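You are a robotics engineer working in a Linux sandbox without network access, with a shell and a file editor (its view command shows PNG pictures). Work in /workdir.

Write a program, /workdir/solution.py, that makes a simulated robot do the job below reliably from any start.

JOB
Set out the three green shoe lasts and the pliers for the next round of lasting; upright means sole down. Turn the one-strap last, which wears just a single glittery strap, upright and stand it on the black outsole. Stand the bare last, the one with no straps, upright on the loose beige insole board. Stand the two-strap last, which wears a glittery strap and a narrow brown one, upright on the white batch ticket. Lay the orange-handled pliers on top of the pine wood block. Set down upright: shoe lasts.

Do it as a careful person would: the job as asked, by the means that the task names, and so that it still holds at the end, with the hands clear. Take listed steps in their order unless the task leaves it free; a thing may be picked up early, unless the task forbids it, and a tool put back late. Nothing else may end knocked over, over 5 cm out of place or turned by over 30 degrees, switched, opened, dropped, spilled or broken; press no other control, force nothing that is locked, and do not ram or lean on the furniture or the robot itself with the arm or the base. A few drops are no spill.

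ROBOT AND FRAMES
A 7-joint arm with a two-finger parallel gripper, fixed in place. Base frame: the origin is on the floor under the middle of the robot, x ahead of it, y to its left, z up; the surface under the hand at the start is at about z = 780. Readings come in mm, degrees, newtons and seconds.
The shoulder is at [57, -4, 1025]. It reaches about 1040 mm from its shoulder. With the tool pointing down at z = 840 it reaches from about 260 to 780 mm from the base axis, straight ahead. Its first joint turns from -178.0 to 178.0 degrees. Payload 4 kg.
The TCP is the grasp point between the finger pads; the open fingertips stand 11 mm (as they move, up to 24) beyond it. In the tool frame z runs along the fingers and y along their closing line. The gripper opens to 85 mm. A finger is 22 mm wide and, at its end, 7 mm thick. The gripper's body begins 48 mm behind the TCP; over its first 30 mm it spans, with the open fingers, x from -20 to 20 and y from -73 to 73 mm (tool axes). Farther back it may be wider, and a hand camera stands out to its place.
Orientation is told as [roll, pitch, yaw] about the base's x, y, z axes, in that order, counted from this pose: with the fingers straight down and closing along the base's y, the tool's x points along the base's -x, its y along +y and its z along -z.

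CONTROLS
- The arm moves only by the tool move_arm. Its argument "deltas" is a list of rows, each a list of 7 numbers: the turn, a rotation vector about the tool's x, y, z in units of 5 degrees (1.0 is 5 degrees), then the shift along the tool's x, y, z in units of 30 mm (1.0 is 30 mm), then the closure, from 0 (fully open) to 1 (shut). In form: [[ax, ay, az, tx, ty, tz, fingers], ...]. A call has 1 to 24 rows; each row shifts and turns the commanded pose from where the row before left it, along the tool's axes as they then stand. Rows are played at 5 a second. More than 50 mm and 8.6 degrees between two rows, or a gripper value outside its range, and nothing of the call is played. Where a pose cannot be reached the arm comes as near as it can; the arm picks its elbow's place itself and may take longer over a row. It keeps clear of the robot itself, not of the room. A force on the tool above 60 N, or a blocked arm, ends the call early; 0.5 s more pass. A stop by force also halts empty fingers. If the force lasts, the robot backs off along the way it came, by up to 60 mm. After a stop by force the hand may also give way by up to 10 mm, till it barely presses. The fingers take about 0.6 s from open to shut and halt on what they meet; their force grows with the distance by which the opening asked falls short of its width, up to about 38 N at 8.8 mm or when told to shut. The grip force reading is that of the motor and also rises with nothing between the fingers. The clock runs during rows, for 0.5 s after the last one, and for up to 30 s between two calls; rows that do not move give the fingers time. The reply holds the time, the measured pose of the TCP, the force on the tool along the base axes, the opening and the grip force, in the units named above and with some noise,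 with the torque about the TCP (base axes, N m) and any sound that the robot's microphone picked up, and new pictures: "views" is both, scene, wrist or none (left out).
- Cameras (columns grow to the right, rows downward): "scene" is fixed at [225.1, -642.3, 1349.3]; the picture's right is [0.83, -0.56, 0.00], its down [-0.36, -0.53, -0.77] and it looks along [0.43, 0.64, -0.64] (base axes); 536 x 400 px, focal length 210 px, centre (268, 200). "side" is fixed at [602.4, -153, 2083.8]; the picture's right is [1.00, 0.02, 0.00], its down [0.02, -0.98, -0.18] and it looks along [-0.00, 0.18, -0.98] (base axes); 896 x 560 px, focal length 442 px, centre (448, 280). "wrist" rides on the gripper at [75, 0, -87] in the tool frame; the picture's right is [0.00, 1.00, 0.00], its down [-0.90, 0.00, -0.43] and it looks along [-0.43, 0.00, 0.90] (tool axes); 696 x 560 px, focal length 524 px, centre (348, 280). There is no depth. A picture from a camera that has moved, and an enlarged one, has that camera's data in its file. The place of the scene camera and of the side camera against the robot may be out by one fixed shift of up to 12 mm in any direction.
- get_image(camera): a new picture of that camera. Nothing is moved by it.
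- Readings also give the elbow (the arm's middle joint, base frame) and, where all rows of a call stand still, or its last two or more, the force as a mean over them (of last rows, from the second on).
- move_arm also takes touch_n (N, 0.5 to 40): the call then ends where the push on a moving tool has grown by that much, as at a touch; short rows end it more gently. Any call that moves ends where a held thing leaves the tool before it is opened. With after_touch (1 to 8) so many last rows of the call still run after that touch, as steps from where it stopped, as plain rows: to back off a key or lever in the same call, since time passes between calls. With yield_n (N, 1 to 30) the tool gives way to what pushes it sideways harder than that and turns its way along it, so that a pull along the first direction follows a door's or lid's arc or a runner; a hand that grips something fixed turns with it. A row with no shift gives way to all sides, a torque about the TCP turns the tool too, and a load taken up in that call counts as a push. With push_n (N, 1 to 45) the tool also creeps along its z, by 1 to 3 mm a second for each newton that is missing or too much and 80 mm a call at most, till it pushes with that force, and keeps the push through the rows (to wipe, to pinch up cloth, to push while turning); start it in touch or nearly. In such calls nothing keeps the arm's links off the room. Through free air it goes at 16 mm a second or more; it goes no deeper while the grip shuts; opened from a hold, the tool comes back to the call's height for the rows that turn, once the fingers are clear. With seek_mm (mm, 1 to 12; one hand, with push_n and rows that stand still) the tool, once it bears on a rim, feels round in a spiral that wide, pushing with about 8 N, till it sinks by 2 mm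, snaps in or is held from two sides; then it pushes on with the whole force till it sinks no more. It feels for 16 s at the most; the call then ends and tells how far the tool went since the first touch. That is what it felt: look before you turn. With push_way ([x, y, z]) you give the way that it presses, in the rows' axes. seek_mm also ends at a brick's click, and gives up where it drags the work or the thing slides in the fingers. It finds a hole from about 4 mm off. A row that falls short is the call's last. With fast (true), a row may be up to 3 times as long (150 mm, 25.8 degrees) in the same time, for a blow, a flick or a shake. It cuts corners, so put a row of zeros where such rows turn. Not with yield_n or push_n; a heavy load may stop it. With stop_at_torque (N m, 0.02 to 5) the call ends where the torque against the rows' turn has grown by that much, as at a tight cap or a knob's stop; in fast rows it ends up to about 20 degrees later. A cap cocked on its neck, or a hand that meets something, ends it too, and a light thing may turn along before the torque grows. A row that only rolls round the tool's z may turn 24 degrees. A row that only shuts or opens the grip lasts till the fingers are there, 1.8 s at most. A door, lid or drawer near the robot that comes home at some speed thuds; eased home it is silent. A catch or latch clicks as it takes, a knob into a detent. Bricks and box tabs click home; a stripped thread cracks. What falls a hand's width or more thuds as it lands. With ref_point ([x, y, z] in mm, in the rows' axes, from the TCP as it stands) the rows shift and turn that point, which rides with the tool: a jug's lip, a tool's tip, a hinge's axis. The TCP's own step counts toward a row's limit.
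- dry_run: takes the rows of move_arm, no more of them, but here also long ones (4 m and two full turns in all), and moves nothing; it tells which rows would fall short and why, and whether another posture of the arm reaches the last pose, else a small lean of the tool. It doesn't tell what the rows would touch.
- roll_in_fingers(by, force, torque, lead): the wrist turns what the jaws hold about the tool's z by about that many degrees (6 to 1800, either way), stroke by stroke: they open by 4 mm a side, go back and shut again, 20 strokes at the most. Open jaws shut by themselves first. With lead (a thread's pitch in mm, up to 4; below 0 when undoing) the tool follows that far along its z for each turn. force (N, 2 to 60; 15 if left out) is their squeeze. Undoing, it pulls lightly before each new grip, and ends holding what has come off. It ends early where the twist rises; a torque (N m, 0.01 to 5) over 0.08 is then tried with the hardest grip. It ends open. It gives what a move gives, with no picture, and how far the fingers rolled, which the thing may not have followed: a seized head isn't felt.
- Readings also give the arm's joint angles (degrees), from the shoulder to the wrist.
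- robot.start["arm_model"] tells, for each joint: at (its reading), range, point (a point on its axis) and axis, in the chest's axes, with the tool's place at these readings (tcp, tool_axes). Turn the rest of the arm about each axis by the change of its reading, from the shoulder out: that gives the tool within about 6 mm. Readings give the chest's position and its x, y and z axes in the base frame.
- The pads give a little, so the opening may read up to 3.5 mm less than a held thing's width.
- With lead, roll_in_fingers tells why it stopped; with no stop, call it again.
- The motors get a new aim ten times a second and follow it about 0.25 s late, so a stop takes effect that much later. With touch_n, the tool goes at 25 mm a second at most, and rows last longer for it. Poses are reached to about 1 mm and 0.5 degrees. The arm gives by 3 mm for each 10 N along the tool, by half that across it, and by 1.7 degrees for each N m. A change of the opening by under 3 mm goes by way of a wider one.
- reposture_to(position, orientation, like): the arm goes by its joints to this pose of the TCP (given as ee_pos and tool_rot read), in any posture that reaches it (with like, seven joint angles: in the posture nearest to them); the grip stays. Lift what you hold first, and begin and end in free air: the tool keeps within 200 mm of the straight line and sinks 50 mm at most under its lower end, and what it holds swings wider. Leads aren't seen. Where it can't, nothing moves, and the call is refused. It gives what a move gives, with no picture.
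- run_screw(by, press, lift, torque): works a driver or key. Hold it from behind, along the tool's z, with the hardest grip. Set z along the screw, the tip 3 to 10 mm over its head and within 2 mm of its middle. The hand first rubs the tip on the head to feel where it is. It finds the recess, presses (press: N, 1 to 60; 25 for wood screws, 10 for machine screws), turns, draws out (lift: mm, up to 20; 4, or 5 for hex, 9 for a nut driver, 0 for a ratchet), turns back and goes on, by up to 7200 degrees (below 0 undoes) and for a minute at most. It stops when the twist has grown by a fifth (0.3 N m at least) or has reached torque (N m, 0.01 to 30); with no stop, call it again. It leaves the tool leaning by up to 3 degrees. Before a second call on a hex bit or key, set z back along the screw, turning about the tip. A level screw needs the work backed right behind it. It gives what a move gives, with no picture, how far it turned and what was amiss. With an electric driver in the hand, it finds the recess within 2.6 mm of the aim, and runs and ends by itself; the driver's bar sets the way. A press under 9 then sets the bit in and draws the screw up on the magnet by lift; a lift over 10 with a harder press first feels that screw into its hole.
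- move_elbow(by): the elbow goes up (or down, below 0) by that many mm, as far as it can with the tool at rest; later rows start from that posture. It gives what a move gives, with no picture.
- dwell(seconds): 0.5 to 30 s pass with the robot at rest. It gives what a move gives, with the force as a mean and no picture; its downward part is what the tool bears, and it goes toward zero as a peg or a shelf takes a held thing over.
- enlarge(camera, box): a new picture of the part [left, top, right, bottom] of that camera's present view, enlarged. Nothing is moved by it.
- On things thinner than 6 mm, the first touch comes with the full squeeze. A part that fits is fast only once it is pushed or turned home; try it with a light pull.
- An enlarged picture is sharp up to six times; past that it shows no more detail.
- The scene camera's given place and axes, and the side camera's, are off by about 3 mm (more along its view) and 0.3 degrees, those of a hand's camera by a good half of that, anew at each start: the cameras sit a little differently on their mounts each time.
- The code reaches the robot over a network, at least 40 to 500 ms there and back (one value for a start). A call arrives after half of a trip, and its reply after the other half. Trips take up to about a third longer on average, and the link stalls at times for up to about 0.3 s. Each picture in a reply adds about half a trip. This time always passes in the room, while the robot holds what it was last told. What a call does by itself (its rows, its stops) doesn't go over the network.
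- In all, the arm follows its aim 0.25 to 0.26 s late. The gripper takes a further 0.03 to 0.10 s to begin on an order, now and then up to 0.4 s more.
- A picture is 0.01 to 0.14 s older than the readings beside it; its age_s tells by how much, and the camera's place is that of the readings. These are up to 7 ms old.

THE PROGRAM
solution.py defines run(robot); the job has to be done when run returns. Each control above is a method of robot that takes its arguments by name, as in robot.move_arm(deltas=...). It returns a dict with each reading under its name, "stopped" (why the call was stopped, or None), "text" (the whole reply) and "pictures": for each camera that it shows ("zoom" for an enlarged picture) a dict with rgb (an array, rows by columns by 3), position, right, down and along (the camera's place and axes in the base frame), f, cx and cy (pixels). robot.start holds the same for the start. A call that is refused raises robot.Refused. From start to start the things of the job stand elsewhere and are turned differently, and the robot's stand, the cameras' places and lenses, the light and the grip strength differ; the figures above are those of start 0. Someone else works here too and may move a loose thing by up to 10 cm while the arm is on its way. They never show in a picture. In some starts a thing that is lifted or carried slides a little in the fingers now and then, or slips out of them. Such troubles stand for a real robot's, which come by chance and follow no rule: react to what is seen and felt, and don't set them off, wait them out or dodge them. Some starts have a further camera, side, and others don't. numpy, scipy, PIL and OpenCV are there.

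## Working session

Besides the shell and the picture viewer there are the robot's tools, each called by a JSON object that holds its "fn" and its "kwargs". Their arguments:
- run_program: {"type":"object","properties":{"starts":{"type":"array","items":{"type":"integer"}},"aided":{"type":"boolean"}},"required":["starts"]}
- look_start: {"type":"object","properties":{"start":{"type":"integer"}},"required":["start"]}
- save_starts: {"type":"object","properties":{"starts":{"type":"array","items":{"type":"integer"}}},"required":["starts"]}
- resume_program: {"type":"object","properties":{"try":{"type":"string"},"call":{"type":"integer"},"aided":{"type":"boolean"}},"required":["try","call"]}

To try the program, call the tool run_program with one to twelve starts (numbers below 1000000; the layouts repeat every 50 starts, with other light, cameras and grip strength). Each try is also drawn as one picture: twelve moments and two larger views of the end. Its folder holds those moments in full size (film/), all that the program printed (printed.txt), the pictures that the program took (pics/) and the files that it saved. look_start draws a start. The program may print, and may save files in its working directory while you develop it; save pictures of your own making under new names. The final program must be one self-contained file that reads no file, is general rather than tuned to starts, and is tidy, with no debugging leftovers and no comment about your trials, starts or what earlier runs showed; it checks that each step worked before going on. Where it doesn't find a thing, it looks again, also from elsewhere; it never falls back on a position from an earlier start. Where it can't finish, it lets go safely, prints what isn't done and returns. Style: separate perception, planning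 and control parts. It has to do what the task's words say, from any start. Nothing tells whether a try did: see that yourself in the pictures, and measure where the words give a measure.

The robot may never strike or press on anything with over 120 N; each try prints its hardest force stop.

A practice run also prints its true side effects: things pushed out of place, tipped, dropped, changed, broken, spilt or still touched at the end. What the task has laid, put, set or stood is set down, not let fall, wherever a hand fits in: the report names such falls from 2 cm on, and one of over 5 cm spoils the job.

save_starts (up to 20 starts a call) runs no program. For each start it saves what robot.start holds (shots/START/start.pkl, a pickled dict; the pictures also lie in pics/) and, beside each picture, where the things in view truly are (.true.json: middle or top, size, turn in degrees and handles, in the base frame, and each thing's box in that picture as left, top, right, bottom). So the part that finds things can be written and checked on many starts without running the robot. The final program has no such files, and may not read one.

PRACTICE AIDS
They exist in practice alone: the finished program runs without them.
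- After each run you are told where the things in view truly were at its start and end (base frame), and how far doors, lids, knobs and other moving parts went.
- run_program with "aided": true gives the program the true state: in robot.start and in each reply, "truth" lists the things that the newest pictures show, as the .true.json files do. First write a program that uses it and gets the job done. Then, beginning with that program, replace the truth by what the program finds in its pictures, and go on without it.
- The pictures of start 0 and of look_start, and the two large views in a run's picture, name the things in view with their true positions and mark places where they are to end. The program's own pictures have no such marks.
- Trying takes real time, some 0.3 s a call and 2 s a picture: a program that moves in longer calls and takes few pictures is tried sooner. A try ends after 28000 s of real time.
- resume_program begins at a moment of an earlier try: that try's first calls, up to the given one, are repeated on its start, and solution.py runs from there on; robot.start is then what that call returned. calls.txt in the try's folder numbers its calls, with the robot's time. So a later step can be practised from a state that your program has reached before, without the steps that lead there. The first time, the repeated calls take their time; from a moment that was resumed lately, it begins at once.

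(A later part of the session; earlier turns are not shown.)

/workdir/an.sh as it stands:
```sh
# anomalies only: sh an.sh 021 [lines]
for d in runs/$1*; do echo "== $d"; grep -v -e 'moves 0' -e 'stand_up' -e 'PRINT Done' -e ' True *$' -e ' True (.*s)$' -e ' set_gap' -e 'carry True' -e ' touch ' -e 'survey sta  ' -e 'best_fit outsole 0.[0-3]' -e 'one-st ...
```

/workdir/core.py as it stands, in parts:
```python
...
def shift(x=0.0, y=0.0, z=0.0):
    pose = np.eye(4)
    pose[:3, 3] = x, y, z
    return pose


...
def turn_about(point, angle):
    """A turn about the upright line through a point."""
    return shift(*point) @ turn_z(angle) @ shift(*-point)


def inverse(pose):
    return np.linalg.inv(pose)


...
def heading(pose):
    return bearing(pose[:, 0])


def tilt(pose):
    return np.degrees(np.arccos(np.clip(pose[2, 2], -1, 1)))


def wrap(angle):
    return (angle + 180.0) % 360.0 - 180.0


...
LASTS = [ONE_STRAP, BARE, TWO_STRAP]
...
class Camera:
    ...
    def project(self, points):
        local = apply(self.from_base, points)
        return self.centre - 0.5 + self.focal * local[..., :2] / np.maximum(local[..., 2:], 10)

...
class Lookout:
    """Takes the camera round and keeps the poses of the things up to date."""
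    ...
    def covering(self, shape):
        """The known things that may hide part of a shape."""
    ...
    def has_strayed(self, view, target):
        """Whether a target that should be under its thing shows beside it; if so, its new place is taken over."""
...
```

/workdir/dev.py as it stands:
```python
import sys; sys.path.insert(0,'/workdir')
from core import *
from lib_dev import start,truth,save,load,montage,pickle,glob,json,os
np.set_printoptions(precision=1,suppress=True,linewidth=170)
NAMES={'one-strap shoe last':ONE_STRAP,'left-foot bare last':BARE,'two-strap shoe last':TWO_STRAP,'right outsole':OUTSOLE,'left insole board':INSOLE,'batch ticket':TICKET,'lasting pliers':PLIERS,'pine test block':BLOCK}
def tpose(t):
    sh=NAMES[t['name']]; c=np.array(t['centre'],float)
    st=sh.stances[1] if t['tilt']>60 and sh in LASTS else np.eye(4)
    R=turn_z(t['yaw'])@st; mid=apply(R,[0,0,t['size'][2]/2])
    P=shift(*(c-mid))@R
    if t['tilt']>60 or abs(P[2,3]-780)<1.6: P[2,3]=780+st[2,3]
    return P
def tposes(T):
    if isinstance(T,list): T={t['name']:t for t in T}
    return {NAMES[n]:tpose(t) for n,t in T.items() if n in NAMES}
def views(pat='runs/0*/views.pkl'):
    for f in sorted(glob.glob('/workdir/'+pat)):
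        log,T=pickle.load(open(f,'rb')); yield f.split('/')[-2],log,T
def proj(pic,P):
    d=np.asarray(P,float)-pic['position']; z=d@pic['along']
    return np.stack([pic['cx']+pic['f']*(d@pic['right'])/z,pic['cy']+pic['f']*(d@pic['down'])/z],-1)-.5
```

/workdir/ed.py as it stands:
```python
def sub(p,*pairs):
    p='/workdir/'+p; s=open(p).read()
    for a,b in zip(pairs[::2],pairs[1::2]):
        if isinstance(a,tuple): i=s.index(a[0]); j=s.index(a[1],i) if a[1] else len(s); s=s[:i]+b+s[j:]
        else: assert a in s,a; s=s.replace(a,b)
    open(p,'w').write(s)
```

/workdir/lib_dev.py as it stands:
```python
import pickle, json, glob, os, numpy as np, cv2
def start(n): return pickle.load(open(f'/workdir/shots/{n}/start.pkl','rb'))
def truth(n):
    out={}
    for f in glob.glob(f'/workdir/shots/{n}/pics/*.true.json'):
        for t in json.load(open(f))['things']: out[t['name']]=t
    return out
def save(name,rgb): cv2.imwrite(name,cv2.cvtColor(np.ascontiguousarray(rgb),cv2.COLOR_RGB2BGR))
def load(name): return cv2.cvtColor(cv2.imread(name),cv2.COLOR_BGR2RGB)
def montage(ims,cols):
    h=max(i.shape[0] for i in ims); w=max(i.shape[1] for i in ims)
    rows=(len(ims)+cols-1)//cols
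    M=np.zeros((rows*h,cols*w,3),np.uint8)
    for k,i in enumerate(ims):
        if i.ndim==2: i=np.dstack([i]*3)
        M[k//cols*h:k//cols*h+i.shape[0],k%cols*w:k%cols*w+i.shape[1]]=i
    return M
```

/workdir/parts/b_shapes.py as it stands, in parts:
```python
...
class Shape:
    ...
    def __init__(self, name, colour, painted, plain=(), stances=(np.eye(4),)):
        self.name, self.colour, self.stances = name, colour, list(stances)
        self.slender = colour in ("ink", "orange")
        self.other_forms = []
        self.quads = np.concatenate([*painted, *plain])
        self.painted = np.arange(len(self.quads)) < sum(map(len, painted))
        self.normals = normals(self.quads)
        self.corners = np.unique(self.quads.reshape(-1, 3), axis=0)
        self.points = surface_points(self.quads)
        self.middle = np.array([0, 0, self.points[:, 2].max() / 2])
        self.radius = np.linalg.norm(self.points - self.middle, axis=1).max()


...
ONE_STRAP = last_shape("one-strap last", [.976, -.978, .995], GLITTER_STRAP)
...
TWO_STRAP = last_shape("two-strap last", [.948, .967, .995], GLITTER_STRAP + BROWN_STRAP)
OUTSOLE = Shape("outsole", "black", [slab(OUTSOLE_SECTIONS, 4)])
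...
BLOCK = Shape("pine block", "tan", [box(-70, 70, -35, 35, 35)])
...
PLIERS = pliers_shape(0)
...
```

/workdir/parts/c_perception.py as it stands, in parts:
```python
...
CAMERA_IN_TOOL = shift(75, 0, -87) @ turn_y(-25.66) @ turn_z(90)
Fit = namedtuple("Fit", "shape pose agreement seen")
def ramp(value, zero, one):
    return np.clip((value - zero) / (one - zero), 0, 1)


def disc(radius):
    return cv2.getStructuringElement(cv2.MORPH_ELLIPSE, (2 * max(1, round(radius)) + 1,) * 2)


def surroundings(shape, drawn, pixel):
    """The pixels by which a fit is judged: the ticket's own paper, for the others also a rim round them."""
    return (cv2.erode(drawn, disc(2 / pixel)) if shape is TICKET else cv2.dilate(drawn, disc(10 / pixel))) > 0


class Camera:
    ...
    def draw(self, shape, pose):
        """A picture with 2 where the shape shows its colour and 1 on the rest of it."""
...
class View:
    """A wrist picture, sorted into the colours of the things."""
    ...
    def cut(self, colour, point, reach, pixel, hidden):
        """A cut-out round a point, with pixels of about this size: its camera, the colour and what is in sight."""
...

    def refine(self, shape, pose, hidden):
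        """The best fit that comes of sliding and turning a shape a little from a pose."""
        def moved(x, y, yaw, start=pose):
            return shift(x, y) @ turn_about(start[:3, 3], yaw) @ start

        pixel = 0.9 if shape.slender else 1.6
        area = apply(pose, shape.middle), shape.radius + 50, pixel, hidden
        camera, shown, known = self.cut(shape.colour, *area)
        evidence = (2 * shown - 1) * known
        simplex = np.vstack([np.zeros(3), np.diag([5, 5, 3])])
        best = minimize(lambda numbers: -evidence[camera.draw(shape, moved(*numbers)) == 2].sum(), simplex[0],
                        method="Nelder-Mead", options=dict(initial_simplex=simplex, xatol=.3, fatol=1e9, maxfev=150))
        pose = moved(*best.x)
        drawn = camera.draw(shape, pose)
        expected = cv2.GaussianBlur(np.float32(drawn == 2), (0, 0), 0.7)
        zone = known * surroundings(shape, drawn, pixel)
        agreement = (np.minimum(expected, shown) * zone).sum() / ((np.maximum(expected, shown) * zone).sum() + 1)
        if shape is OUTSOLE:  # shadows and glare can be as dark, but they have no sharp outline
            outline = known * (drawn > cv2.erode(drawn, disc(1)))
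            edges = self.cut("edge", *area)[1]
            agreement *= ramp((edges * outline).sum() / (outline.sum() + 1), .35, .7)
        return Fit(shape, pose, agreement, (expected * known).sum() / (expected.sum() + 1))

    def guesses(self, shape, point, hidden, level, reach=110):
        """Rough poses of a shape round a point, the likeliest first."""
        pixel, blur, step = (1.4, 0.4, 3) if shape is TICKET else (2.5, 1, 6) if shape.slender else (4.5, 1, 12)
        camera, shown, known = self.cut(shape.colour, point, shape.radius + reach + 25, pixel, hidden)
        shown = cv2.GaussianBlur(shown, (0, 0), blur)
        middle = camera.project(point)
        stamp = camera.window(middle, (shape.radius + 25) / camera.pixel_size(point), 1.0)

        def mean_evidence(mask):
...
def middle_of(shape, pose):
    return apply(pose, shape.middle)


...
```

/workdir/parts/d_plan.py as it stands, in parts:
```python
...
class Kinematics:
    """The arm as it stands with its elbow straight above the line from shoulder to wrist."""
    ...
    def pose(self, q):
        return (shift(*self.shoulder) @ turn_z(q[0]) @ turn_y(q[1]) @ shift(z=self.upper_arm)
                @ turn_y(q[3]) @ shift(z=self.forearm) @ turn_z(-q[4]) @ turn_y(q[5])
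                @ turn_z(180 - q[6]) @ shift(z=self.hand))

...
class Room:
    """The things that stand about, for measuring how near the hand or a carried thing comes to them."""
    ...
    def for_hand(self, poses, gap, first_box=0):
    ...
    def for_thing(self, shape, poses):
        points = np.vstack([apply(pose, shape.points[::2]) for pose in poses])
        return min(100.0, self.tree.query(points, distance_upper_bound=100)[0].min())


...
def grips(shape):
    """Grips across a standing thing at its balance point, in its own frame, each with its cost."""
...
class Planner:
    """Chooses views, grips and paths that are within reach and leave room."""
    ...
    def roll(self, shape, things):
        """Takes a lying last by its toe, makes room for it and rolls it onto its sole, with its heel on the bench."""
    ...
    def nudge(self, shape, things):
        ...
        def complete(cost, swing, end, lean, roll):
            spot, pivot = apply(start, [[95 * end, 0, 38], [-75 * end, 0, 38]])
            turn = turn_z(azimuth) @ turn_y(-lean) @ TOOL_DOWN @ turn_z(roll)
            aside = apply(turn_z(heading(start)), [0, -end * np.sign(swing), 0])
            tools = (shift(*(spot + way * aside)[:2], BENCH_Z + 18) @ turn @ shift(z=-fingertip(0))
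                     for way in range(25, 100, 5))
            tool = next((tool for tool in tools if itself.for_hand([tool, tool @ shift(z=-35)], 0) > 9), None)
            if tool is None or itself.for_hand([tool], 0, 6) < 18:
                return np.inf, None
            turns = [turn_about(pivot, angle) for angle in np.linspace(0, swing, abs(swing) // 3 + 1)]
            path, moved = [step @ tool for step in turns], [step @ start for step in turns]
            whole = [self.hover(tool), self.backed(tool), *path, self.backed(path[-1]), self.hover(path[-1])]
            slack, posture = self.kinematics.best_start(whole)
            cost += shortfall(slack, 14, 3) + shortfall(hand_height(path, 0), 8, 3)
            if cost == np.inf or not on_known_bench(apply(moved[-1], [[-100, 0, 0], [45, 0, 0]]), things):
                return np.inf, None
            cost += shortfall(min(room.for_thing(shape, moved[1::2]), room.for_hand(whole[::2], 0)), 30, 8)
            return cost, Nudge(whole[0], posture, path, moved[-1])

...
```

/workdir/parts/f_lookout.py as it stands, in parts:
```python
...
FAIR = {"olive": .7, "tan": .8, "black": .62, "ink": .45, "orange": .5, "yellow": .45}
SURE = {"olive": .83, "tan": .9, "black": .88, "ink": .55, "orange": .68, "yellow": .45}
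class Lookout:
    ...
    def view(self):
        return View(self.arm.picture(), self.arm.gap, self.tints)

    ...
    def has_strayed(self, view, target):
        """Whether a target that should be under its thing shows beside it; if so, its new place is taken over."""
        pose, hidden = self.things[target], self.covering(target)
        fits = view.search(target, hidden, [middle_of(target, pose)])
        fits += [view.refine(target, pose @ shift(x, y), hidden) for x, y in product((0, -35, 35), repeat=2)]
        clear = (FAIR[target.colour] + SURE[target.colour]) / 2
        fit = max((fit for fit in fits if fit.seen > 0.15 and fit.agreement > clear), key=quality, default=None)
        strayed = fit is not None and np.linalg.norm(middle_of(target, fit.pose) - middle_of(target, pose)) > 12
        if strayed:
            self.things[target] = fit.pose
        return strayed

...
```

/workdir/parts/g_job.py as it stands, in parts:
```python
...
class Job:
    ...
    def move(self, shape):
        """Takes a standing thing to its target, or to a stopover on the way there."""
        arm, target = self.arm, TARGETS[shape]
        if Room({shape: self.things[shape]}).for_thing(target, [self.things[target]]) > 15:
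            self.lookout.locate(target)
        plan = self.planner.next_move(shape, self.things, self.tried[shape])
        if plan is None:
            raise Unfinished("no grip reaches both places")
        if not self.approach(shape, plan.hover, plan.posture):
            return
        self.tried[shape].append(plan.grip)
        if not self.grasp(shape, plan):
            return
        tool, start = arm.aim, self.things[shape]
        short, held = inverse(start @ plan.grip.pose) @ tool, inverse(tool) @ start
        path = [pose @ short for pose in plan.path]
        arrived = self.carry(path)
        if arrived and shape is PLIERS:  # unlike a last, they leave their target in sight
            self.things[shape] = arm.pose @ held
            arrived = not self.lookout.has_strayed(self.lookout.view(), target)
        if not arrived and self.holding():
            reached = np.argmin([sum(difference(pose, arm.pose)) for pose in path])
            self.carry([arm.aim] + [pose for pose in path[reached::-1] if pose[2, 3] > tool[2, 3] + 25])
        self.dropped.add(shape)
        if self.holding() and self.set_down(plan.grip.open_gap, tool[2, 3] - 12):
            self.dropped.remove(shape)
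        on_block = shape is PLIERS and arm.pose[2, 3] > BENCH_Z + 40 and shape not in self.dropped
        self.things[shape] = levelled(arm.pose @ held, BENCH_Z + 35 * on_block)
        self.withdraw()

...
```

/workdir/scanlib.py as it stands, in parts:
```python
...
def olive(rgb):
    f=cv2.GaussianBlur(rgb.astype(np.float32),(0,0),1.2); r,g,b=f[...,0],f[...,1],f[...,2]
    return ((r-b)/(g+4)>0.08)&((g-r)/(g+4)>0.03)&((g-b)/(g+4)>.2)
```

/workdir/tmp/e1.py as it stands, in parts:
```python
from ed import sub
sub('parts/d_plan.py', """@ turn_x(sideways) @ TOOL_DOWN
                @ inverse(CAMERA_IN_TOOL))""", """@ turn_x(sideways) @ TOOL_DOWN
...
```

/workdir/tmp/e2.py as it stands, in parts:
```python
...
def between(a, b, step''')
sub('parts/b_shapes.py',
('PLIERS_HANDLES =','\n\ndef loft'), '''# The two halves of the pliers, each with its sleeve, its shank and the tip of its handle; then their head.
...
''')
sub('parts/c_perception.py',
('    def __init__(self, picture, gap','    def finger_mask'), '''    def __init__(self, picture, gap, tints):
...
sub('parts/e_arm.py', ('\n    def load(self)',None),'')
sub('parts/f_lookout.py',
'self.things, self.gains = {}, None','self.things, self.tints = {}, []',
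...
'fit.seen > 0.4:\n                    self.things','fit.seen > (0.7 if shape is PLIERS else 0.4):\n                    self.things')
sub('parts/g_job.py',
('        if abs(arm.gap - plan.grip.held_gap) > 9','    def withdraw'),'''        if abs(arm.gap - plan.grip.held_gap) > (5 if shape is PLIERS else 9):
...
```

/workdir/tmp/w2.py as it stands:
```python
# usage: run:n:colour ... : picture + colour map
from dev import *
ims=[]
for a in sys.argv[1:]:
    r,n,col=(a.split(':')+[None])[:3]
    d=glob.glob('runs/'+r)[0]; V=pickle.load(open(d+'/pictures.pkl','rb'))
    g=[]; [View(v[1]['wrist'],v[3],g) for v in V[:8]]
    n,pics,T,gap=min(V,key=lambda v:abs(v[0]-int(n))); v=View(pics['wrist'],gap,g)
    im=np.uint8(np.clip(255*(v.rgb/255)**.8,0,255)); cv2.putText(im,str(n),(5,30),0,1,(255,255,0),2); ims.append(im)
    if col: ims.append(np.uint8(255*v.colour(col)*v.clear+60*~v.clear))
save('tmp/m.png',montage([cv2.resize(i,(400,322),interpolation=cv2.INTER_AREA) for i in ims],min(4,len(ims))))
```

{"fn": "run_program", "kwargs": {"starts": [4003,4013,66,70], "aided": true}}

```text
start 4003: the program ran to its end; ended at 349 s after 136 calls; force stops 0; side effects: none; picture: runs/037_start4003/film.png
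truly, at the start (base frame, mm): one-strap shoe last middle [731.0, 389.0, 812.0], turned -116.0 degrees; right outsole middle [420.0, 101.0, 782.0], turned 146.0 degrees; left-foot bare last middle [245.0, 791.0, 830.0], turned 113.0 degrees; left insole board middle [159.0, 423.0, 804.0], turned 25.0 degrees; two-strap shoe last middle [542.0, 438.0, 832.0], turned 42.0 degrees; batch ticket middle [465.0, 235.0, 781.0], turned -48.0 degrees; lasting pliers middle [615.0, -128.0, 787.0], turned 135.0 degrees; pine test block middle [678.0, 36.0, 797.0], turned -69.0 degrees
truly, at the end (base frame, mm): one-strap shoe last middle [421.0, 105.0, 836.0], turned 146.0 degrees; right outsole middle [420.0, 101.0, 782.0], turned 146.0 degrees; left-foot bare last middle [158.0, 424.0, 834.0], turned 24.0 degrees; left insole board middle [160.0, 424.0, 804.0], turned 25.0 degrees; two-strap shoe last middle [473.0, 231.0, 833.0], turned -48.0 degrees; batch ticket middle [466.0, 235.0, 781.0], turned -48.0 degrees; lasting pliers middle [682.0, 28.0, 822.0], turned -69.0 degrees; pine test block middle [678.0, 36.0, 797.0], turned -69.0 degrees; pliers handle middle [693.0, 36.0, 821.0], turned to 0.0 degrees (shut 0.0, open 32.0)
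truly, parts that move: pliers handle turns from 0 (shut) to 32 (open) degrees: 1.5 at the start, -0 to 1.5 on the way, 0 at the end; stapler trigger turns from 0 (shut) to 24 (open) degrees: -0 at the start, -0 to -0 on the way, -0 at the end; magazine cover slides from 0 (shut) to 105 (open) mm: 0 at the start, 0 to 0 on the way, 0 at the end; safety foot slides from 0 (shut) to 5 (open) mm: -0 at the start, -0 to -0 on the way, -0 at the end; staple carton flap turns from 0 (shut) to 88 (open) degrees: 86 at the start, 86 to 86 on the way, 86 at the end
Done: the three lasts and the pliers are set out.

start 4013: the program ran to its end; ended at 893 s after 376 calls; force stops 0; side effects: none; picture: runs/037_start4013/film.png
truly, at the start (base frame, mm): one-strap shoe last middle [600.0, -590.0, 812.0], turned 154.0 degrees; right outsole middle [379.0, -231.0, 782.0], turned 1.0 degrees; left-foot bare last middle [811.0, -224.0, 830.0], turned 54.0 degrees; left insole board middle [637.0, -107.0, 804.0], turned -151.0 degrees; two-strap shoe last middle [650.0, -401.0, 832.0], turned -48.0 degrees; batch ticket middle [384.0, -443.0, 781.0], turned -135.0 degrees; lasting pliers middle [130.0, -504.0, 787.0], turned 48.0 degrees; pine test block middle [292.0, -787.0, 797.0], turned -46.0 degrees; pliers handle middle [117.0, -497.0, 786.0], turned to 1.5 degrees (shut 0.0, open 32.0); air stapler middle [1.0, -717.0, 801.0], turned 54.0 degrees
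truly, at the end (base frame, mm): one-strap shoe last middle [381.0, -231.0, 836.0], turned 1.0 degrees; right outsole middle [379.0, -231.0, 782.0], turned 1.0 degrees; left-foot bare last middle [639.0, -103.0, 834.0], turned -154.0 degrees; left insole board middle [637.0, -107.0, 804.0], turned -151.0 degrees; two-strap shoe last middle [379.0, -451.0, 833.0], turned -135.0 degrees; batch ticket middle [384.0, -443.0, 781.0], turned -135.0 degrees; lasting pliers middle [312.0, -800.0, 822.0], turned 91.0 degrees; pine test block middle [292.0, -787.0, 797.0], turned -46.0 degrees; pliers handle middle [299.0, -803.0, 821.0], turned to 0.0 degrees (shut 0.0, open 32.0); air stapler middle [1.0, -717.0, 801.0], turned 54.0 degrees; stapler trigger middle [20.0, -738.0, 800.0], turned to -0.0 degrees (shut 0.0, open 24.0); safety foot middle [60.0, -806.0, 796.0], slid to -0.0 (shut 0.0, open 5.0); magazine cover middle [-58.0, -758.0, 799.0], slid to 0.0 (shut 0.0, open 105.0); air coupler middle [-96.0, -651.0, 800.0], turned 54.0 degrees; staple carton middle [-80.0, -795.0, 791.0], turned 168.0 degrees
truly, parts that move: pliers handle turns from 0 (shut) to 32 (open) degrees: 1.5 at the start, -0 to 1.5 on the way, 0 at the end; stapler trigger turns from 0 (shut) to 24 (open) degrees: -0 at the start, -0 to -0 on the way, -0 at the end; safety foot slides from 0 (shut) to 5 (open) mm: -0 at the start, -0 to -0 on the way, -0 at the end; magazine cover slides from 0 (shut) to 105 (open) mm: 0 at the start, 0 to 0 on the way, 0 at the end; staple carton flap turns from 0 (shut) to 88 (open) degrees: 86 at the start, 86 to 86 on the way, 86 at the end
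Done: the three lasts and the pliers are set out.

start 66: the program ran to its end; ended at 600 s after 220 calls; force stops 0; side effects: none; picture: runs/037_start66/film.png
truly, at the start (base frame, mm): one-strap shoe last middle [842.0, 107.0, 812.0], turned -161.0 degrees; right outsole middle [459.0, 148.0, 782.0], turned -10.0 degrees; left-foot bare last middle [532.0, 411.0, 830.0], turned -89.0 degrees; left insole board middle [703.0, 676.0, 804.0], turned 35.0 degrees; two-strap shoe last middle [743.0, 276.0, 832.0], turned -3.0 degrees; batch ticket middle [517.0, 34.0, 781.0], turned 6.0 degrees; lasting pliers middle [432.0, -112.0, 787.0], turned -123.0 degrees; pine test block middle [869.0, -224.0, 797.0], turned 17.0 degrees; pliers handle middle [446.0, -117.0, 786.0], turned to 1.5 degrees (shut 0.0, open 32.0)
truly, at the end (base frame, mm): one-strap shoe last middle [467.0, 143.0, 836.0], turned -11.0 degrees; right outsole middle [459.0, 148.0, 782.0], turned -10.0 degrees; left-foot bare last middle [704.0, 675.0, 834.0], turned 34.0 degrees; left insole board middle [704.0, 677.0, 804.0], turned 35.0 degrees; two-strap shoe last middle [527.0, 31.0, 833.0], turned -9.0 degrees; batch ticket middle [520.0, 34.0, 781.0], turned 6.0 degrees; lasting pliers middle [861.0, -226.0, 822.0], turned -178.0 degrees; pine test block middle [869.0, -224.0, 797.0], turned 17.0 degrees; pliers handle middle [865.0, -239.0, 821.0], turned to 0.0 degrees (shut 0.0, open 32.0); safety foot middle [612.0, -428.0, 796.0], slid to -0.0 (shut 0.0, open 5.0); air stapler middle [507.0, -406.0, 801.0], turned 99.0 degrees; stapler trigger middle [536.0, -407.0, 800.0], turned to -0.0 degrees (shut 0.0, open 24.0); medium heel band middle [1030.0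, -87.0, 804.0]
truly, parts that move: pliers handle turns from 0 (shut) to 32 (open) degrees: 1.5 at the start, -0 to 1.5 on the way, 0 at the end; magazine cover slides from 0 (shut) to 105 (open) mm: 0 at the start, 0 to 0 on the way, 0 at the end; stapler trigger turns from 0 (shut) to 24 (open) degrees: -0 at the start, -0 to -0 on the way, -0 at the end; staple carton flap turns from 0 (shut) to 88 (open) degrees: 86 at the start, 86 to 86 on the way, 86 at the end; safety foot slides from 0 (shut) to 5 (open) mm: -0 at the start, -0 to -0 on the way, -0 at the end; stand pin turns from 0 (shut) to 360 (open) degrees: 0 at the start, 0 to 0 on the way, 0 at the end; stand wing screw turns from 0 (shut) to 180 (open) degrees: 0 at the start, 0 to 0 on the way, 0 at the end
Done: the three lasts and the pliers are set out.

start 70: the program ran to its end; ended at 513 s after 184 calls; force stops 0; side effects: none; picture: runs/037_start70/film.png
truly, at the start (base frame, mm): one-strap shoe last middle [660.0, 530.0, 812.0], turned -116.0 degrees; right outsole middle [290.0, 270.0, 782.0], turned -51.0 degrees; left-foot bare last middle [376.0, 780.0, 830.0], turned 17.0 degrees; left insole board middle [52.0, 677.0, 804.0], turned -100.0 degrees; two-strap shoe last middle [471.0, 580.0, 832.0], turned 42.0 degrees; batch ticket middle [351.0, 407.0, 781.0], turned -89.0 degrees; lasting pliers middle [544.0, 72.0, 787.0], turned -107.0 degrees; pine test block middle [841.0, 219.0, 797.0], turned -27.0 degrees; pliers handle middle [559.0, 71.0, 786.0], turned to 1.5 degrees (shut 0.0, open 32.0)
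truly, at the end (base frame, mm): one-strap shoe last middle [290.0, 270.0, 836.0], turned -51.0 degrees; right outsole middle [290.0, 270.0, 782.0], turned -51.0 degrees; left-foot bare last middle [53.0, 678.0, 834.0], turned -99.0 degrees; left insole board middle [51.0, 676.0, 804.0], turned -100.0 degrees; two-strap shoe last middle [350.0, 418.0, 833.0], turned 91.0 degrees; batch ticket middle [350.0, 412.0, 781.0], turned -89.0 degrees; lasting pliers middle [832.0, 221.0, 822.0], turned 168.0 degrees; pine test block middle [841.0, 219.0, 797.0], turned -27.0 degrees; pliers handle middle [833.0, 208.0, 821.0], turned to 0.0 degrees (shut 0.0, open 32.0); air stapler middle [787.0, -70.0, 801.0], turned 144.0 degrees; stapler trigger middle [809.0, -50.0, 800.0], turned to -0.0 degrees (shut 0.0, open 24.0); safety foot middle [877.0, -11.0, 796.0], slid to -0.0 (shut 0.0, open 5.0); magazine cover middle [829.0, -128.0, 799.0], slid to 0.0 (shut 0.0, open 105.0); air coupler middle [722.0, -167.0, 800.0], turned 144.0 degrees
truly, parts that move: pliers handle turns from 0 (shut) to 32 (open) degrees: 1.5 at the start, -0 to 1.5 on the way, 0 at the end; stapler trigger turns from 0 (shut) to 24 (open) degrees: -0 at the start, -0 to -0 on the way, -0 at the end; safety foot slides from 0 (shut) to 5 (open) mm: -0 at the start, -0 to -0 on the way, -0 at the end; magazine cover slides from 0 (shut) to 105 (open) mm: 0 at the start, 0 to 0 on the way, 0 at the end; staple carton flap turns from 0 (shut) to 88 (open) degrees: 86 at the start, 86 to 86 on the way, 86 at the end; stand pin turns from 0 (shut) to 360 (open) degrees: 0 at the start, 0 to 0 on the way, 0 at the end
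Done: the three lasts and the pliers are set out.
```

```bash
cd /workdir; sh an.sh 037 22
```

```text
== runs/037_start4003
 25  86 nudge [670 454 822] y-145 t103 
 27  91 best_fit one 0.91 seen 1.00 [704 424 822] y-163 t103 d45 
 60 176 set_out one moves 3 (16s)
136 349 END one [ 1 -4  4] y0 t0; bar [-2  1  4] y-1 t0; two [8 3 0] y0 t0; pli [ 9  1 35] y0 t0;
== runs/037_start4013
 70 186 survey bar err [-0.7 -5.7  0. ] 2; sta  (67s)
 80 211 nudge [664 -529 822] y124 t103 
 83 218 best_fit one 0.92 seen 1.00 [633 -567 822] y111 t103 d48 
 91 242   TRUE two-strap shoe last [652, -399, 832] -50.0 -> [658, -395, 832] -52.0 0
 92 246   TRUE two-strap shoe last [658, -395, 832] -52.0 -> [663, -388, 832] -57.0 0
 93 248   TRUE two-strap shoe last [663, -388, 832] -57.0 -> [673, -346, 832] -83.0 0
 93 248   drift 7 0.7
116 296 set_out one moves 3 (7s)
177 428 best_fit two 0.67 seen 1.00 [380 -453 780] y-135 t0 d3 
209 503 best_fit pine block 0.97 seen 0.76 [291 -788 780] y134 t0 d35 
232 554 best_fit pine block 0.97 seen 0.76 [292 -788 780] y135 t0 d15 
255 603 best_fit pine block 0.97 seen 0.76 [291 -788 780] y134 t0 d21 
278 658 best_fit pine block 0.97 seen 0.76 [291 -788 780] y134 t0 d41 
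301 709 best_fit pine block 0.97 seen 0.77 [292 -788 780] y134 t0 d20 
327 771 best_fit pine block 0.97 seen 0.77 [291 -788 780] y134 t0 d36 
350 826 best_fit pine block 0.97 seen 0.76 [291 -788 780] y135 t0 d35 
367 866 set_out pliers moves 8 (33s)
376 892 END one [2 0 4] y0 t0; bar [-4 -3  4] y-3 t0; two [9 2 0] y0 t0; pli [23  5 35] y137 t0;
== runs/037_start66
 63 205 approach bare last l12 s0 T False
101 304   stop: the held thing left the tool [598, 470, 943] [-4, 2, -0] 0.3
101 304 carry False gap 0 f-0.3 
109 321 best_fit bare last 0.92 seen 1.00 [574 459 780] y40 t0 d75 
130 378 set_out bare last moves 4 (28s)
192 530 best_fit pliers 0.83 seen 1.00 [427 -119 780] y-126 t0 d8 
194 534 best_fit pine block 0.97 seen 1.00 [869 -225 780] y16 t0 d24 
211 574 set_out pliers moves 3 (12s)
220 600 END one [ 9 -4  4] y-1 t0; bar [-1 -2  4] y-1 t0; two [ 7 -4  0] y-15 t0; pli [-8  0 35] y165 t0;
== runs/037_start70
135 384 set_out bare last moves 2 (7s)
137 389 best_fit batch ticket 0.39 seen 1.00 [351 403 780] y-88 t0 d2 
148 419   TRUE batch ticket [351, 407, 781] -89.0 -> [350, 412, 781] -89.0 0
184 512 END one [0 0 4] y0 t0; bar [-2  2  4] y1 t0; two [-6  0  0] y180 t0; pli [-9 -2 35] y-165 t0;
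```

```bash
cd /workdir; grep -n -A12 ' 83 218' runs/037_start4013/log.txt | cut -c1-140; python - <<'EOF'
import pickle
for r in ('037_start4013','037_start66'):
    print([v[0] for v in pickle.load(open('runs/'+r+'/pictures.pkl','rb'))])
EOF
sed -n 86,97p runs/037_start4013/calls.txt | cut -c1-120
```

```text
6: 83 218 best_fit one-strap last 0.92 seen 1.00 [633 -567 822] y111 t103 d48 
7- 85 226 approach one-strap last l38 s-70 H True
8- 89 236 set_gap 36 F30 
9- 91 242   TRUE two-strap shoe last [652.0, -399.0, 832.0] -50.0 -> [658.0, -395.0, 832.0] -52.0 0
10- 92 246   TRUE two-strap shoe last [658.0, -395.0, 832.0] -52.0 -> [663.0, -388.0, 832.0] -57.0 0
11- 93 248   TRUE two-strap shoe last [663.0, -388.0, 832.0] -57.0 -> [673.0, -346.0, 832.0] -83.0 0
12- 93 248   drift 7 0.7
13- 94 250 stand_up  
14-103 267 approach one-strap last l30 s0 T True
15-106 276 set_gap 68 F29 
16-110 284 carry True gap 68 f-5.8 
17-111 287   touch [357.7, -231.8, 830.1] [-0.2, 0.4, -5.7] 67.6 [([381.0, -231.0, 836.0], 0)]
18-116 296 set_out one-strap last moves 3 ====== (7s)
[3, 5, 7, 9, 11, 14, 16, 19, 21, 23, 25, 27, 29, 31, 33, 35, 37, 39, 41, 43, 45, 48, 50, 52, 54, 56, 58, 61, 63, 66, 68, 70, 72, 74, 83, 85, 99, 101, 103, 116, 118, 120, 125, 142, 144, 146, 148, 150, 153, 155, 157, 160, 162, 164, 177, 179, 181, 183, 187, 196, 207, 209, 211, 220, 230, 232, 234, 243, 253, 255, 257, 266, 276, 278, 280, 289, 299, 301, 305, 314, 325, 327, 329, 338, 348, 350, 352, 361, 367, 369, 371, 373, 375]
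[3, 5, 7, 9, 11, 13, 15, 17, 19, 21, 23, 35, 37, 41, 56, 58, 60, 63, 66, 68, 71, 86, 88, 96, 109, 111, 115, 130, 132, 134, 136, 149, 151, 153, 155, 164, 166, 171, 181, 192, 194, 196, 205, 211, 213, 215, 217, 219]
86 228.4 s move_arm
87 231.1 s move_arm
88 234.7 s move_arm
89 236.4 s move_arm
90 241.9 s move_arm
91 242.9 s move_arm
92 246.4 s move_arm
93 248.9 s move_arm
94 250.3 s move_arm
95 252.7 s move_elbow
96 253.7 s move_arm
97 257.8 s move_arm
```

```bash
cd /workdir; ./py tmp/w2.py 037_start4013:196:tan 037_start4013:220:tan 037_start66:181:tan 037_start66:205:tan 037_start4013:83 037_start4013:85 037_start4013:99 037_start66:63
```

```text
(no output)
```

View /workdir/tmp/m.png

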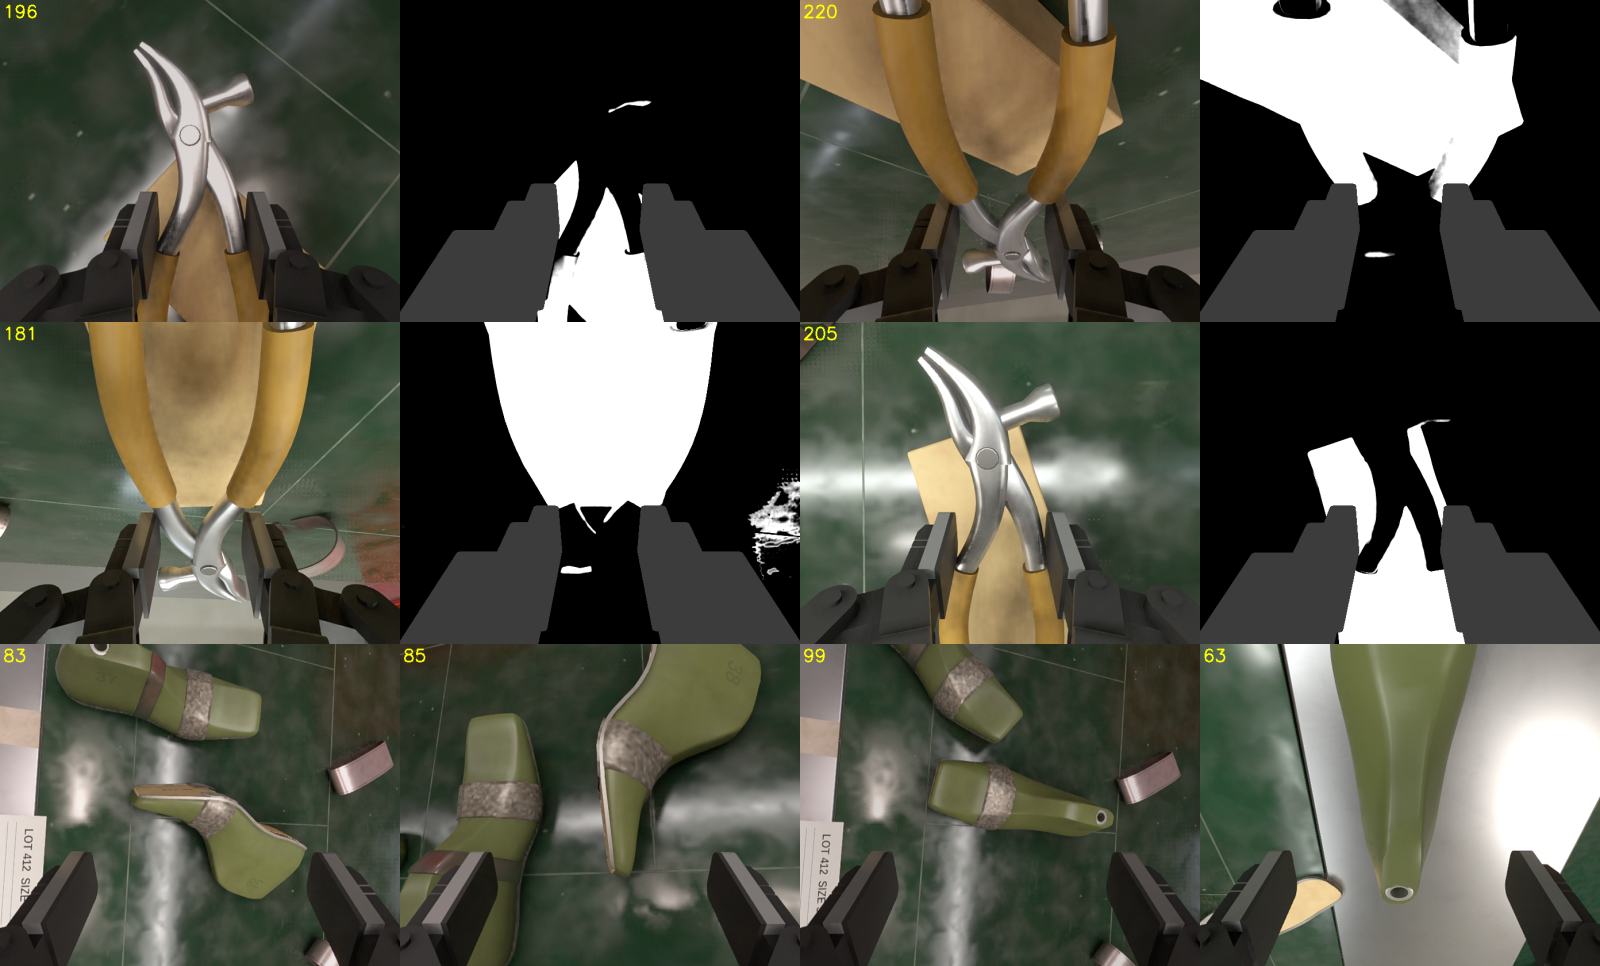

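```bash
cd /workdir; cat > tmp/e.py <<'EOF'
from ed import sub
sub('parts/c_perception.py',('''    def refine(self''','''    def guesses('''),'''    def cut_round(self, colour, shape, pose, hidden):
        return self.cut(colour, middle_of(shape, pose), shape.radius + 50, shape.pixel, hidden)

    def judge(self, shape, pose, hidden):
        """How well a shape in this pose agrees with the picture, and how much of it is in sight."""
        camera, shown, known = self.cut_round(shape.colour, shape, pose, hidden)
        drawn = camera.draw(shape, pose)
        expected = cv2.GaussianBlur(np.float32(drawn == 2), (0, 0), 0.7)
        zone = known * surroundings(shape, drawn, shape.pixel)
        agreement = (np.minimum(expected, shown) * zone).sum() / ((np.maximum(expected, shown) * zone).sum() + 1)
        if shape is OUTSOLE:  # shadows and glare can be as dark, but they have no sharp outline
            outline = known * (drawn > cv2.erode(drawn, disc(1)))
            edges = self.cut_round("edge", shape, pose, hidden)[1]
            agreement *= ramp((edges * outline).sum() / (outline.sum() + 1), .35, .7)
        return Fit(shape, pose, agreement, (expected * known).sum() / (expected.sum() + 1))

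    def refine(self, shape, pose, hidden):
        """The best fit that comes of sliding and turning a shape a little from a pose."""
        def moved(x, y, yaw):
            return shift(x, y) @ turn_about(pose[:3, 3], yaw) @ pose

        camera, shown, known = self.cut_round(shape.colour, shape, pose, hidden)
        evidence = (2 * shown - 1) * known
        simplex = np.vstack([np.zeros(3), np.diag([5, 5, 3])])
        best = minimize(lambda numbers: -evidence[camera.draw(shape, moved(*numbers)) == 2].sum(), simplex[0],
                        method="Nelder-Mead", options=dict(initial_simplex=simplex, xatol=.3, fatol=1e9, maxfev=150))
        return self.judge(shape, moved(*best.x), hidden)

''')
sub('parts/b_shapes.py','''        self.slender = colour in ("ink", "orange")
''','''        self.slender = colour in ("ink", "orange")
        self.pixel = 0.9 if self.slender else 1.6
''')
sub('parts/d_plan.py','[[95 * end, 0, 38], [-75 * end, 0, 38]]','[[95 * end, 0, 38], [-15 * end, 0, 38]]')
EOF
./py tmp/e.py; cat > tmp/t4.py <<'EOF'
from dev import *
for f in sorted(glob.glob('runs/03[67]*/pictures.pkl')):
    V=pickle.load(open(f,'rb')); g=[]; T={}
    for n,pics,tr,gap in V:
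        v=View(pics['wrist'],gap,g); T.update(tposes(tr))
        if gap>50: continue
        t=[t for t in tr if t['name']=='lasting pliers']
        tool=v.camera.pose@inverse(CAMERA_IN_TOOL)
        # the held pose: the best of the grips
        best=min((tool@inverse(gr.pose) for _,gr in grips(PLIERS)),key=lambda P:abs(tilt(P)-t[0]['tilt'])+abs(wrap(heading(P)-t[0]['yaw'])))
        L=Lookout(None,None); L.things=dict(T); L.things[PLIERS]=best; hid=L.covering(BLOCK); s='%s %d:'%(f.split('/')[1][4:],n)
        for off in ([0,0],[25,0],[0,25],[-50,20],[80,0]):
            L.things[BLOCK]=P=T[BLOCK]@shift(*off); a=v.judge(BLOCK,P,hid); st=L.has_strayed(v,BLOCK); b=v.judge(BLOCK,L.things[BLOCK],hid)
            s+='  %.2f/%.2f'%(a.agreement,a.seen)+('>%.2f/%.2f'%(b.agreement,b.seen) if st else '')
        print(s)
V=pickle.load(open('runs/037_start4013/pictures.pkl','rb')); T={}
for v in V:
    if v[0]<=85: T.update(tposes(v[2]))
pl=Planner(Kinematics(start(13))); r=pl.roll(ONE_STRAP,T); R=Room({TWO_STRAP:T[TWO_STRAP]})
print([int(R.for_hand([p],36)) for p in r.path],[int(R.for_hand([p],72)) for p in r.away],R.for_thing(ONE_STRAP,[r.end]),r.end[:2,3],heading(r.end),[(v[0],t['centre'],t['yaw']) for v in V for t in v[2] if v[0]==99 and 'one' in t['name']])
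EOF
./py tmp/t4.py
```

```text
start1025 132:  0.95/0.49  0.82/0.42>0.98/0.50  0.43/0.51>0.99/0.50  0.42/0.26>0.98/0.50  0.71/0.25>0.98/0.50
start1025 153:  0.95/0.29  0.58/0.31>0.96/0.29  0.51/0.41>0.96/0.30  0.69/0.23>0.95/0.30  0.45/0.20>0.96/0.29
start1027 142:  0.96/0.13  0.81/0.08  0.60/0.06  0.33/0.21  0.00/0.00
start1027 172:  0.90/0.33  0.88/0.29>0.93/0.33  0.51/0.37>0.92/0.34  0.16/0.49>0.93/0.33  0.97/0.18>0.92/0.33
start2001 163:  0.90/0.31  0.66/0.32>0.93/0.30  0.44/0.41>0.94/0.30  0.60/0.20>0.94/0.30  0.41/0.28>0.94/0.30
start2005 130:  0.97/0.43  0.85/0.42>0.99/0.43  0.61/0.44>0.99/0.42  0.73/0.18>0.99/0.42  0.71/0.25>0.99/0.42
start3002 216:  0.90/0.30  0.61/0.47>0.98/0.28  0.73/0.25>0.98/0.28  0.96/0.12>0.98/0.27  0.23/0.68>0.98/0.27
start4003 120:  0.86/0.26  0.80/0.28>0.94/0.25  0.34/0.35>0.94/0.26  0.12/0.31>0.94/0.25  0.75/0.19>0.94/0.25
start4013 196:  0.98/0.14  0.53/0.27  0.94/0.12  0.79/0.08  0.17/0.60
start4013 220:  0.92/0.26  0.81/0.39>0.94/0.27  0.64/0.16>0.92/0.26  0.69/0.06>0.88/0.32  0.58/0.63>0.91/0.26
start4013 243:  0.96/0.26  0.83/0.39>0.99/0.25  0.60/0.15>0.99/0.25  0.63/0.05>0.98/0.25  0.59/0.62>0.98/0.25
start4013 266:  0.96/0.14>0.86/0.16  0.56/0.26>0.87/0.16  0.86/0.16  0.79/0.13>0.86/0.16  0.13/0.56>0.87/0.16
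start4013 289:  0.93/0.25  0.81/0.39>0.93/0.27  0.65/0.16>0.94/0.27  0.68/0.06>0.94/0.25  0.58/0.63>0.89/0.28
start4013 314:  0.96/0.14  0.52/0.27  0.92/0.13  0.78/0.09  0.16/0.61
start4013 338:  0.95/0.15>0.86/0.16  0.57/0.25>0.88/0.16  0.87/0.15  0.79/0.13>0.87/0.16  0.13/0.56>0.86/0.16
start4013 361:  0.95/0.27  0.83/0.39>0.95/0.31  0.61/0.16>0.96/0.26  0.64/0.05>0.98/0.25  0.57/0.63>0.98/0.26
start66 181:  0.99/0.29>0.98/0.51  0.98/0.47  0.52/0.31>0.98/0.41  0.61/0.09>1.00/0.29  0.81/0.50>0.98/0.52
start66 205:  0.95/0.28  0.68/0.32>0.98/0.28  0.68/0.38>0.98/0.27  0.95/0.15>0.98/0.28  0.30/0.41>0.97/0.28
start70 169:  0.97/0.27  0.80/0.30>0.97/0.27  0.36/0.30>0.97/0.28  0.63/0.15>0.97/0.27  0.35/0.37>0.97/0.27
[68, 80, 93, 100, 100, 100, 100, 100, 100, 100, 100, 100, 100, 100, 100, 100, 100, 100, 100, 100, 100, 100, 100, 90, 77, 66, 54, 42, 31] [26, 23, 25, 32, 42, 57, 75, 94, 100] 76.38445894792297 [ 562.  -545.4] 147.0 [(99, [637.0, -550.0, 832.0], 125.0)]
```

```bash
cd /workdir; cat > tmp/e.py <<'EOF'
from ed import sub
sub('parts/f_lookout.py','''        clear = (FAIR[target.colour] + SURE[target.colour]) / 2
''','''        clear = max((FAIR[target.colour] + SURE[target.colour]) / 2, view.judge(target, pose, hidden).agreement + 0.2)
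''')
sub('parts/g_job.py','''        if arrived and shape is PLIERS:  # unlike a last, they leave their target in sight''',
'''        if arrived and shape is PLIERS and len(self.tried[shape]) < 3:  # unlike a last, they leave their target in sight''')
EOF
./py tmp/e.py; ./py tmp/w2.py 037_start4013:7:olive 037_start4013:83:olive 037_start4013:160:olive 037_start4013:177:olive 037_start66:149:olive 036_start2005:85:olive; cat > tmp/t5.py <<'EOF'
from dev import *
from multiprocessing import Pool
cv2.setNumThreads(1)
def one(f):
    V=pickle.load(open(f,'rb')); g=[]; T={}; out={s:[] for s in LASTS}
    for n,pics,tr,gap in V:
        v=View(pics['wrist'],gap,g); T.update(tposes(tr))
        if v.camera.place[2]<1080 or len(T)<8: continue
        L=Lookout(None,None); L.things=T
        for tg in LASTS:
            c=v.camera.project(middle_of(tg,T[tg]))
            if abs(c[0]-348)>130 or abs(c[1]-235)>100 or tilt(T[tg])>30: continue
            x=v.refine(tg,T[tg],L.covering(tg))
            if x.seen>.8: out[tg].append(x.agreement)
    return f.split('/')[1][9:]+':'+'/'.join('%d'%(100*min(out[s],default=0)) for s in LASTS)
with Pool(2) as p: print('  '.join(p.map(one,sorted(glob.glob('runs/0[23]*/pictures.pkl')))))
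EOF
./py tmp/t5.py
```

```text
0:88/94/82  10:87/91/69  24:81/82/73  8:86/82/78  1:86/92/86  13:88/89/80  2:86/88/83  5:89/85/84  6:88/93/83  7:83/91/85  9:88/93/84  11:91/92/84  15:90/91/86  18:88/89/82  3:88/91/85  4:89/91/84  12:91/86/74  20:89/89/87  22:89/90/82  26:89/91/83  28:87/89/75  57:82/92/82  68:82/88/77  71:85/90/84  1025:89/91/84  1029:92/92/83  1025:89/91/85  1027:91/91/83  2001:84/91/86  2005:89/88/73  3002:90/90/83  4003:89/90/85  4013:71/80/63  66:87/91/76  70:89/91/87
```

View /workdir/tmp/m.png

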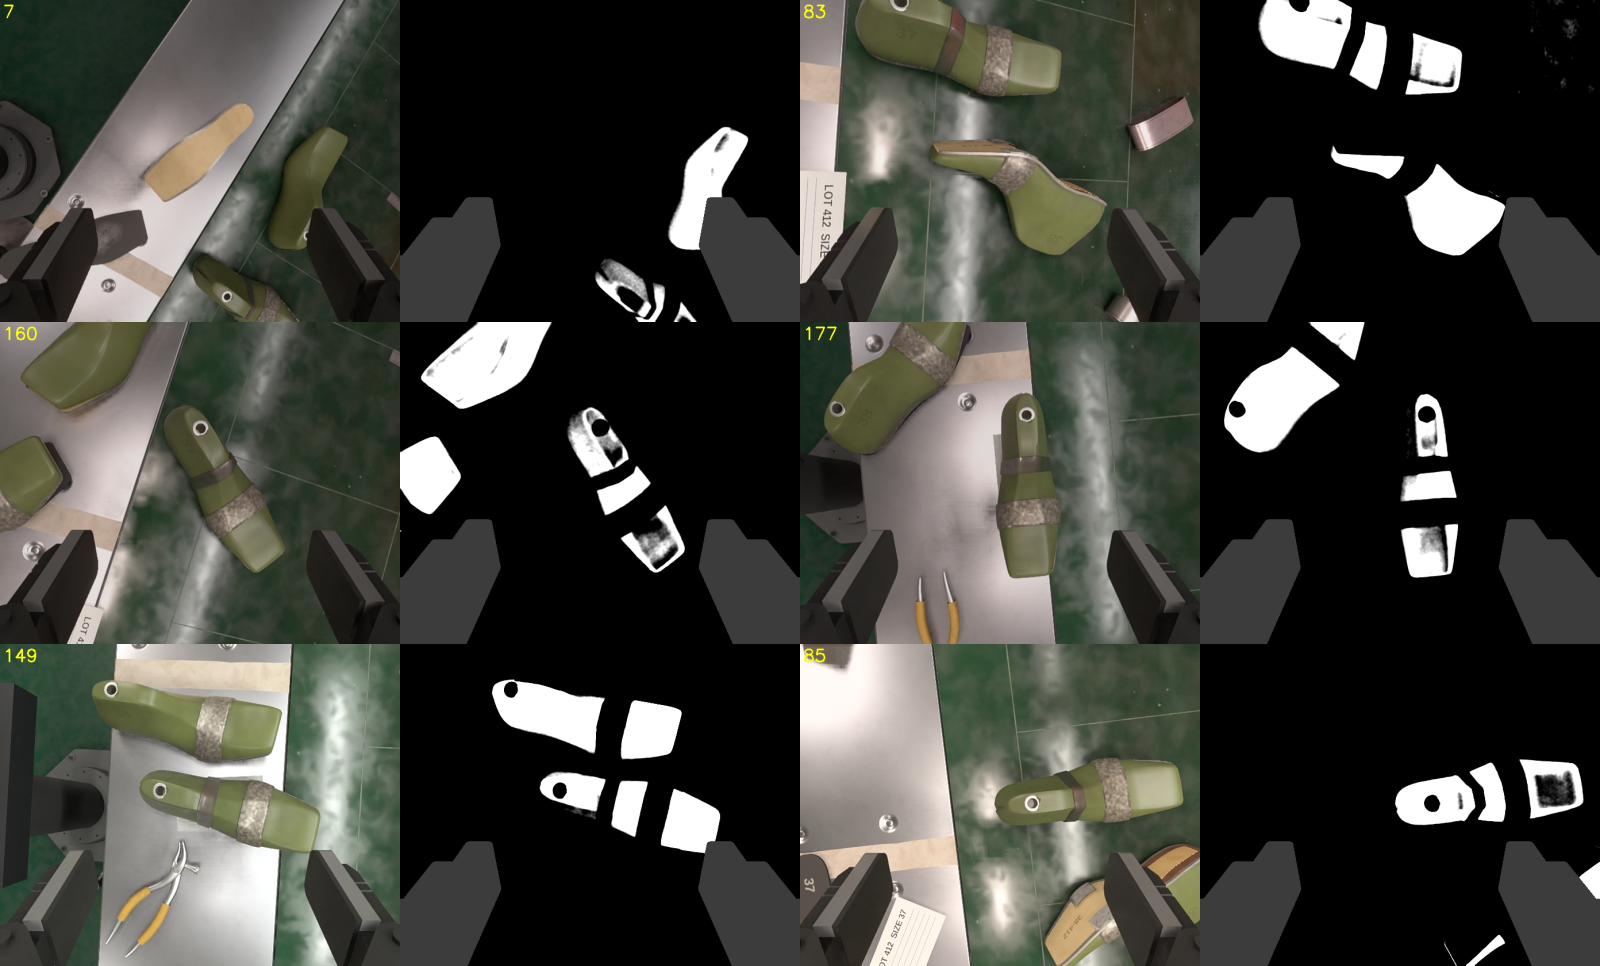

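```bash
cd /workdir; cat > tmp/t6.py <<'EOF'
from dev import *
from multiprocessing import Pool
cv2.setNumThreads(1)
def one(f):
    V=pickle.load(open(f,'rb')); g=[]; T={}; out=[]; rng=np.random.default_rng(0)
    for n,pics,tr,gap in V:
        v=View(pics['wrist'],gap,g); T.update(tposes(tr))
        if v.camera.place[2]<1080 or len(T)<8: continue
        L=Lookout(None,None); L.things=T
        rgb=cv2.GaussianBlur(v.rgb/np.float32(np.median(g,0)),(0,0),1); allm=np.zeros(v.clear.shape,np.uint8)
        for s in LASTS: allm|=v.camera.draw(s,T[s])>0
        for k,tg in enumerate(LASTS):
            c=v.camera.project(middle_of(tg,T[tg]))
            if abs(c[0]-348)>200 or abs(c[1]-235)>130 or tilt(T[tg])>30: continue
            x=v.refine(tg,T[tg],L.covering(tg))
            if x.seen<.8: continue
            d=v.camera.draw(tg,x.pose); ins=(cv2.erode(np.uint8(d==2),disc(5))>0)&v.clear
            ring=(cv2.dilate(d,disc(45))>0)&~(cv2.dilate(allm|d,disc(9))>0)&v.clear
            for lab,m in ((k,ins),(3,ring)):
                p=rgb[m]; p=p[rng.integers(0,len(p),150)]; out.append(np.c_[p,np.full(150,lab)])
    return np.vstack(out)
F=sorted(glob.glob('runs/0[23]*/pictures.pkl'))
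with Pool(2) as p: R=p.map(one,F)
A=np.vstack([np.c_[r,np.full(len(r),i)] for i,r in enumerate(R)]); np.save('tmp/olive.npy',np.float32(A))
h,s,v=cv2.cvtColor(np.float32(A[None,:,:3]),cv2.COLOR_RGB2HSV)[0].T; c=s*v
ims=[]
for y,top in ((c,60),(s,.6),(v,220)):
    im=np.zeros((120,120,3))
    for ch,m in ((0,A[:,3]==2),(1,A[:,3]<2),(2,A[:,3]==3)): im[...,ch]=np.histogram2d(y[m],h[m],120,[[0,top],[30,150]])[0]
    im=np.uint8(np.clip(50*np.log(1+im),0,255))[::-1]; im=cv2.resize(im,(480,480),interpolation=0)
    for x in range(40,150,10): cv2.putText(im,str(x),((x-30)*4-8,470),0,.35,(255,255,255)); im[440:460,(x-30)*4]=255
    for k in range(1,6): cv2.putText(im,'%.3g'%(top*k/6),(2,480-80*k),0,.35,(255,255,255))
    ims.append(im)
save('tmp/m.png',np.hstack(ims))
EOF
./py tmp/t6.py
```

```text
(no output)
```

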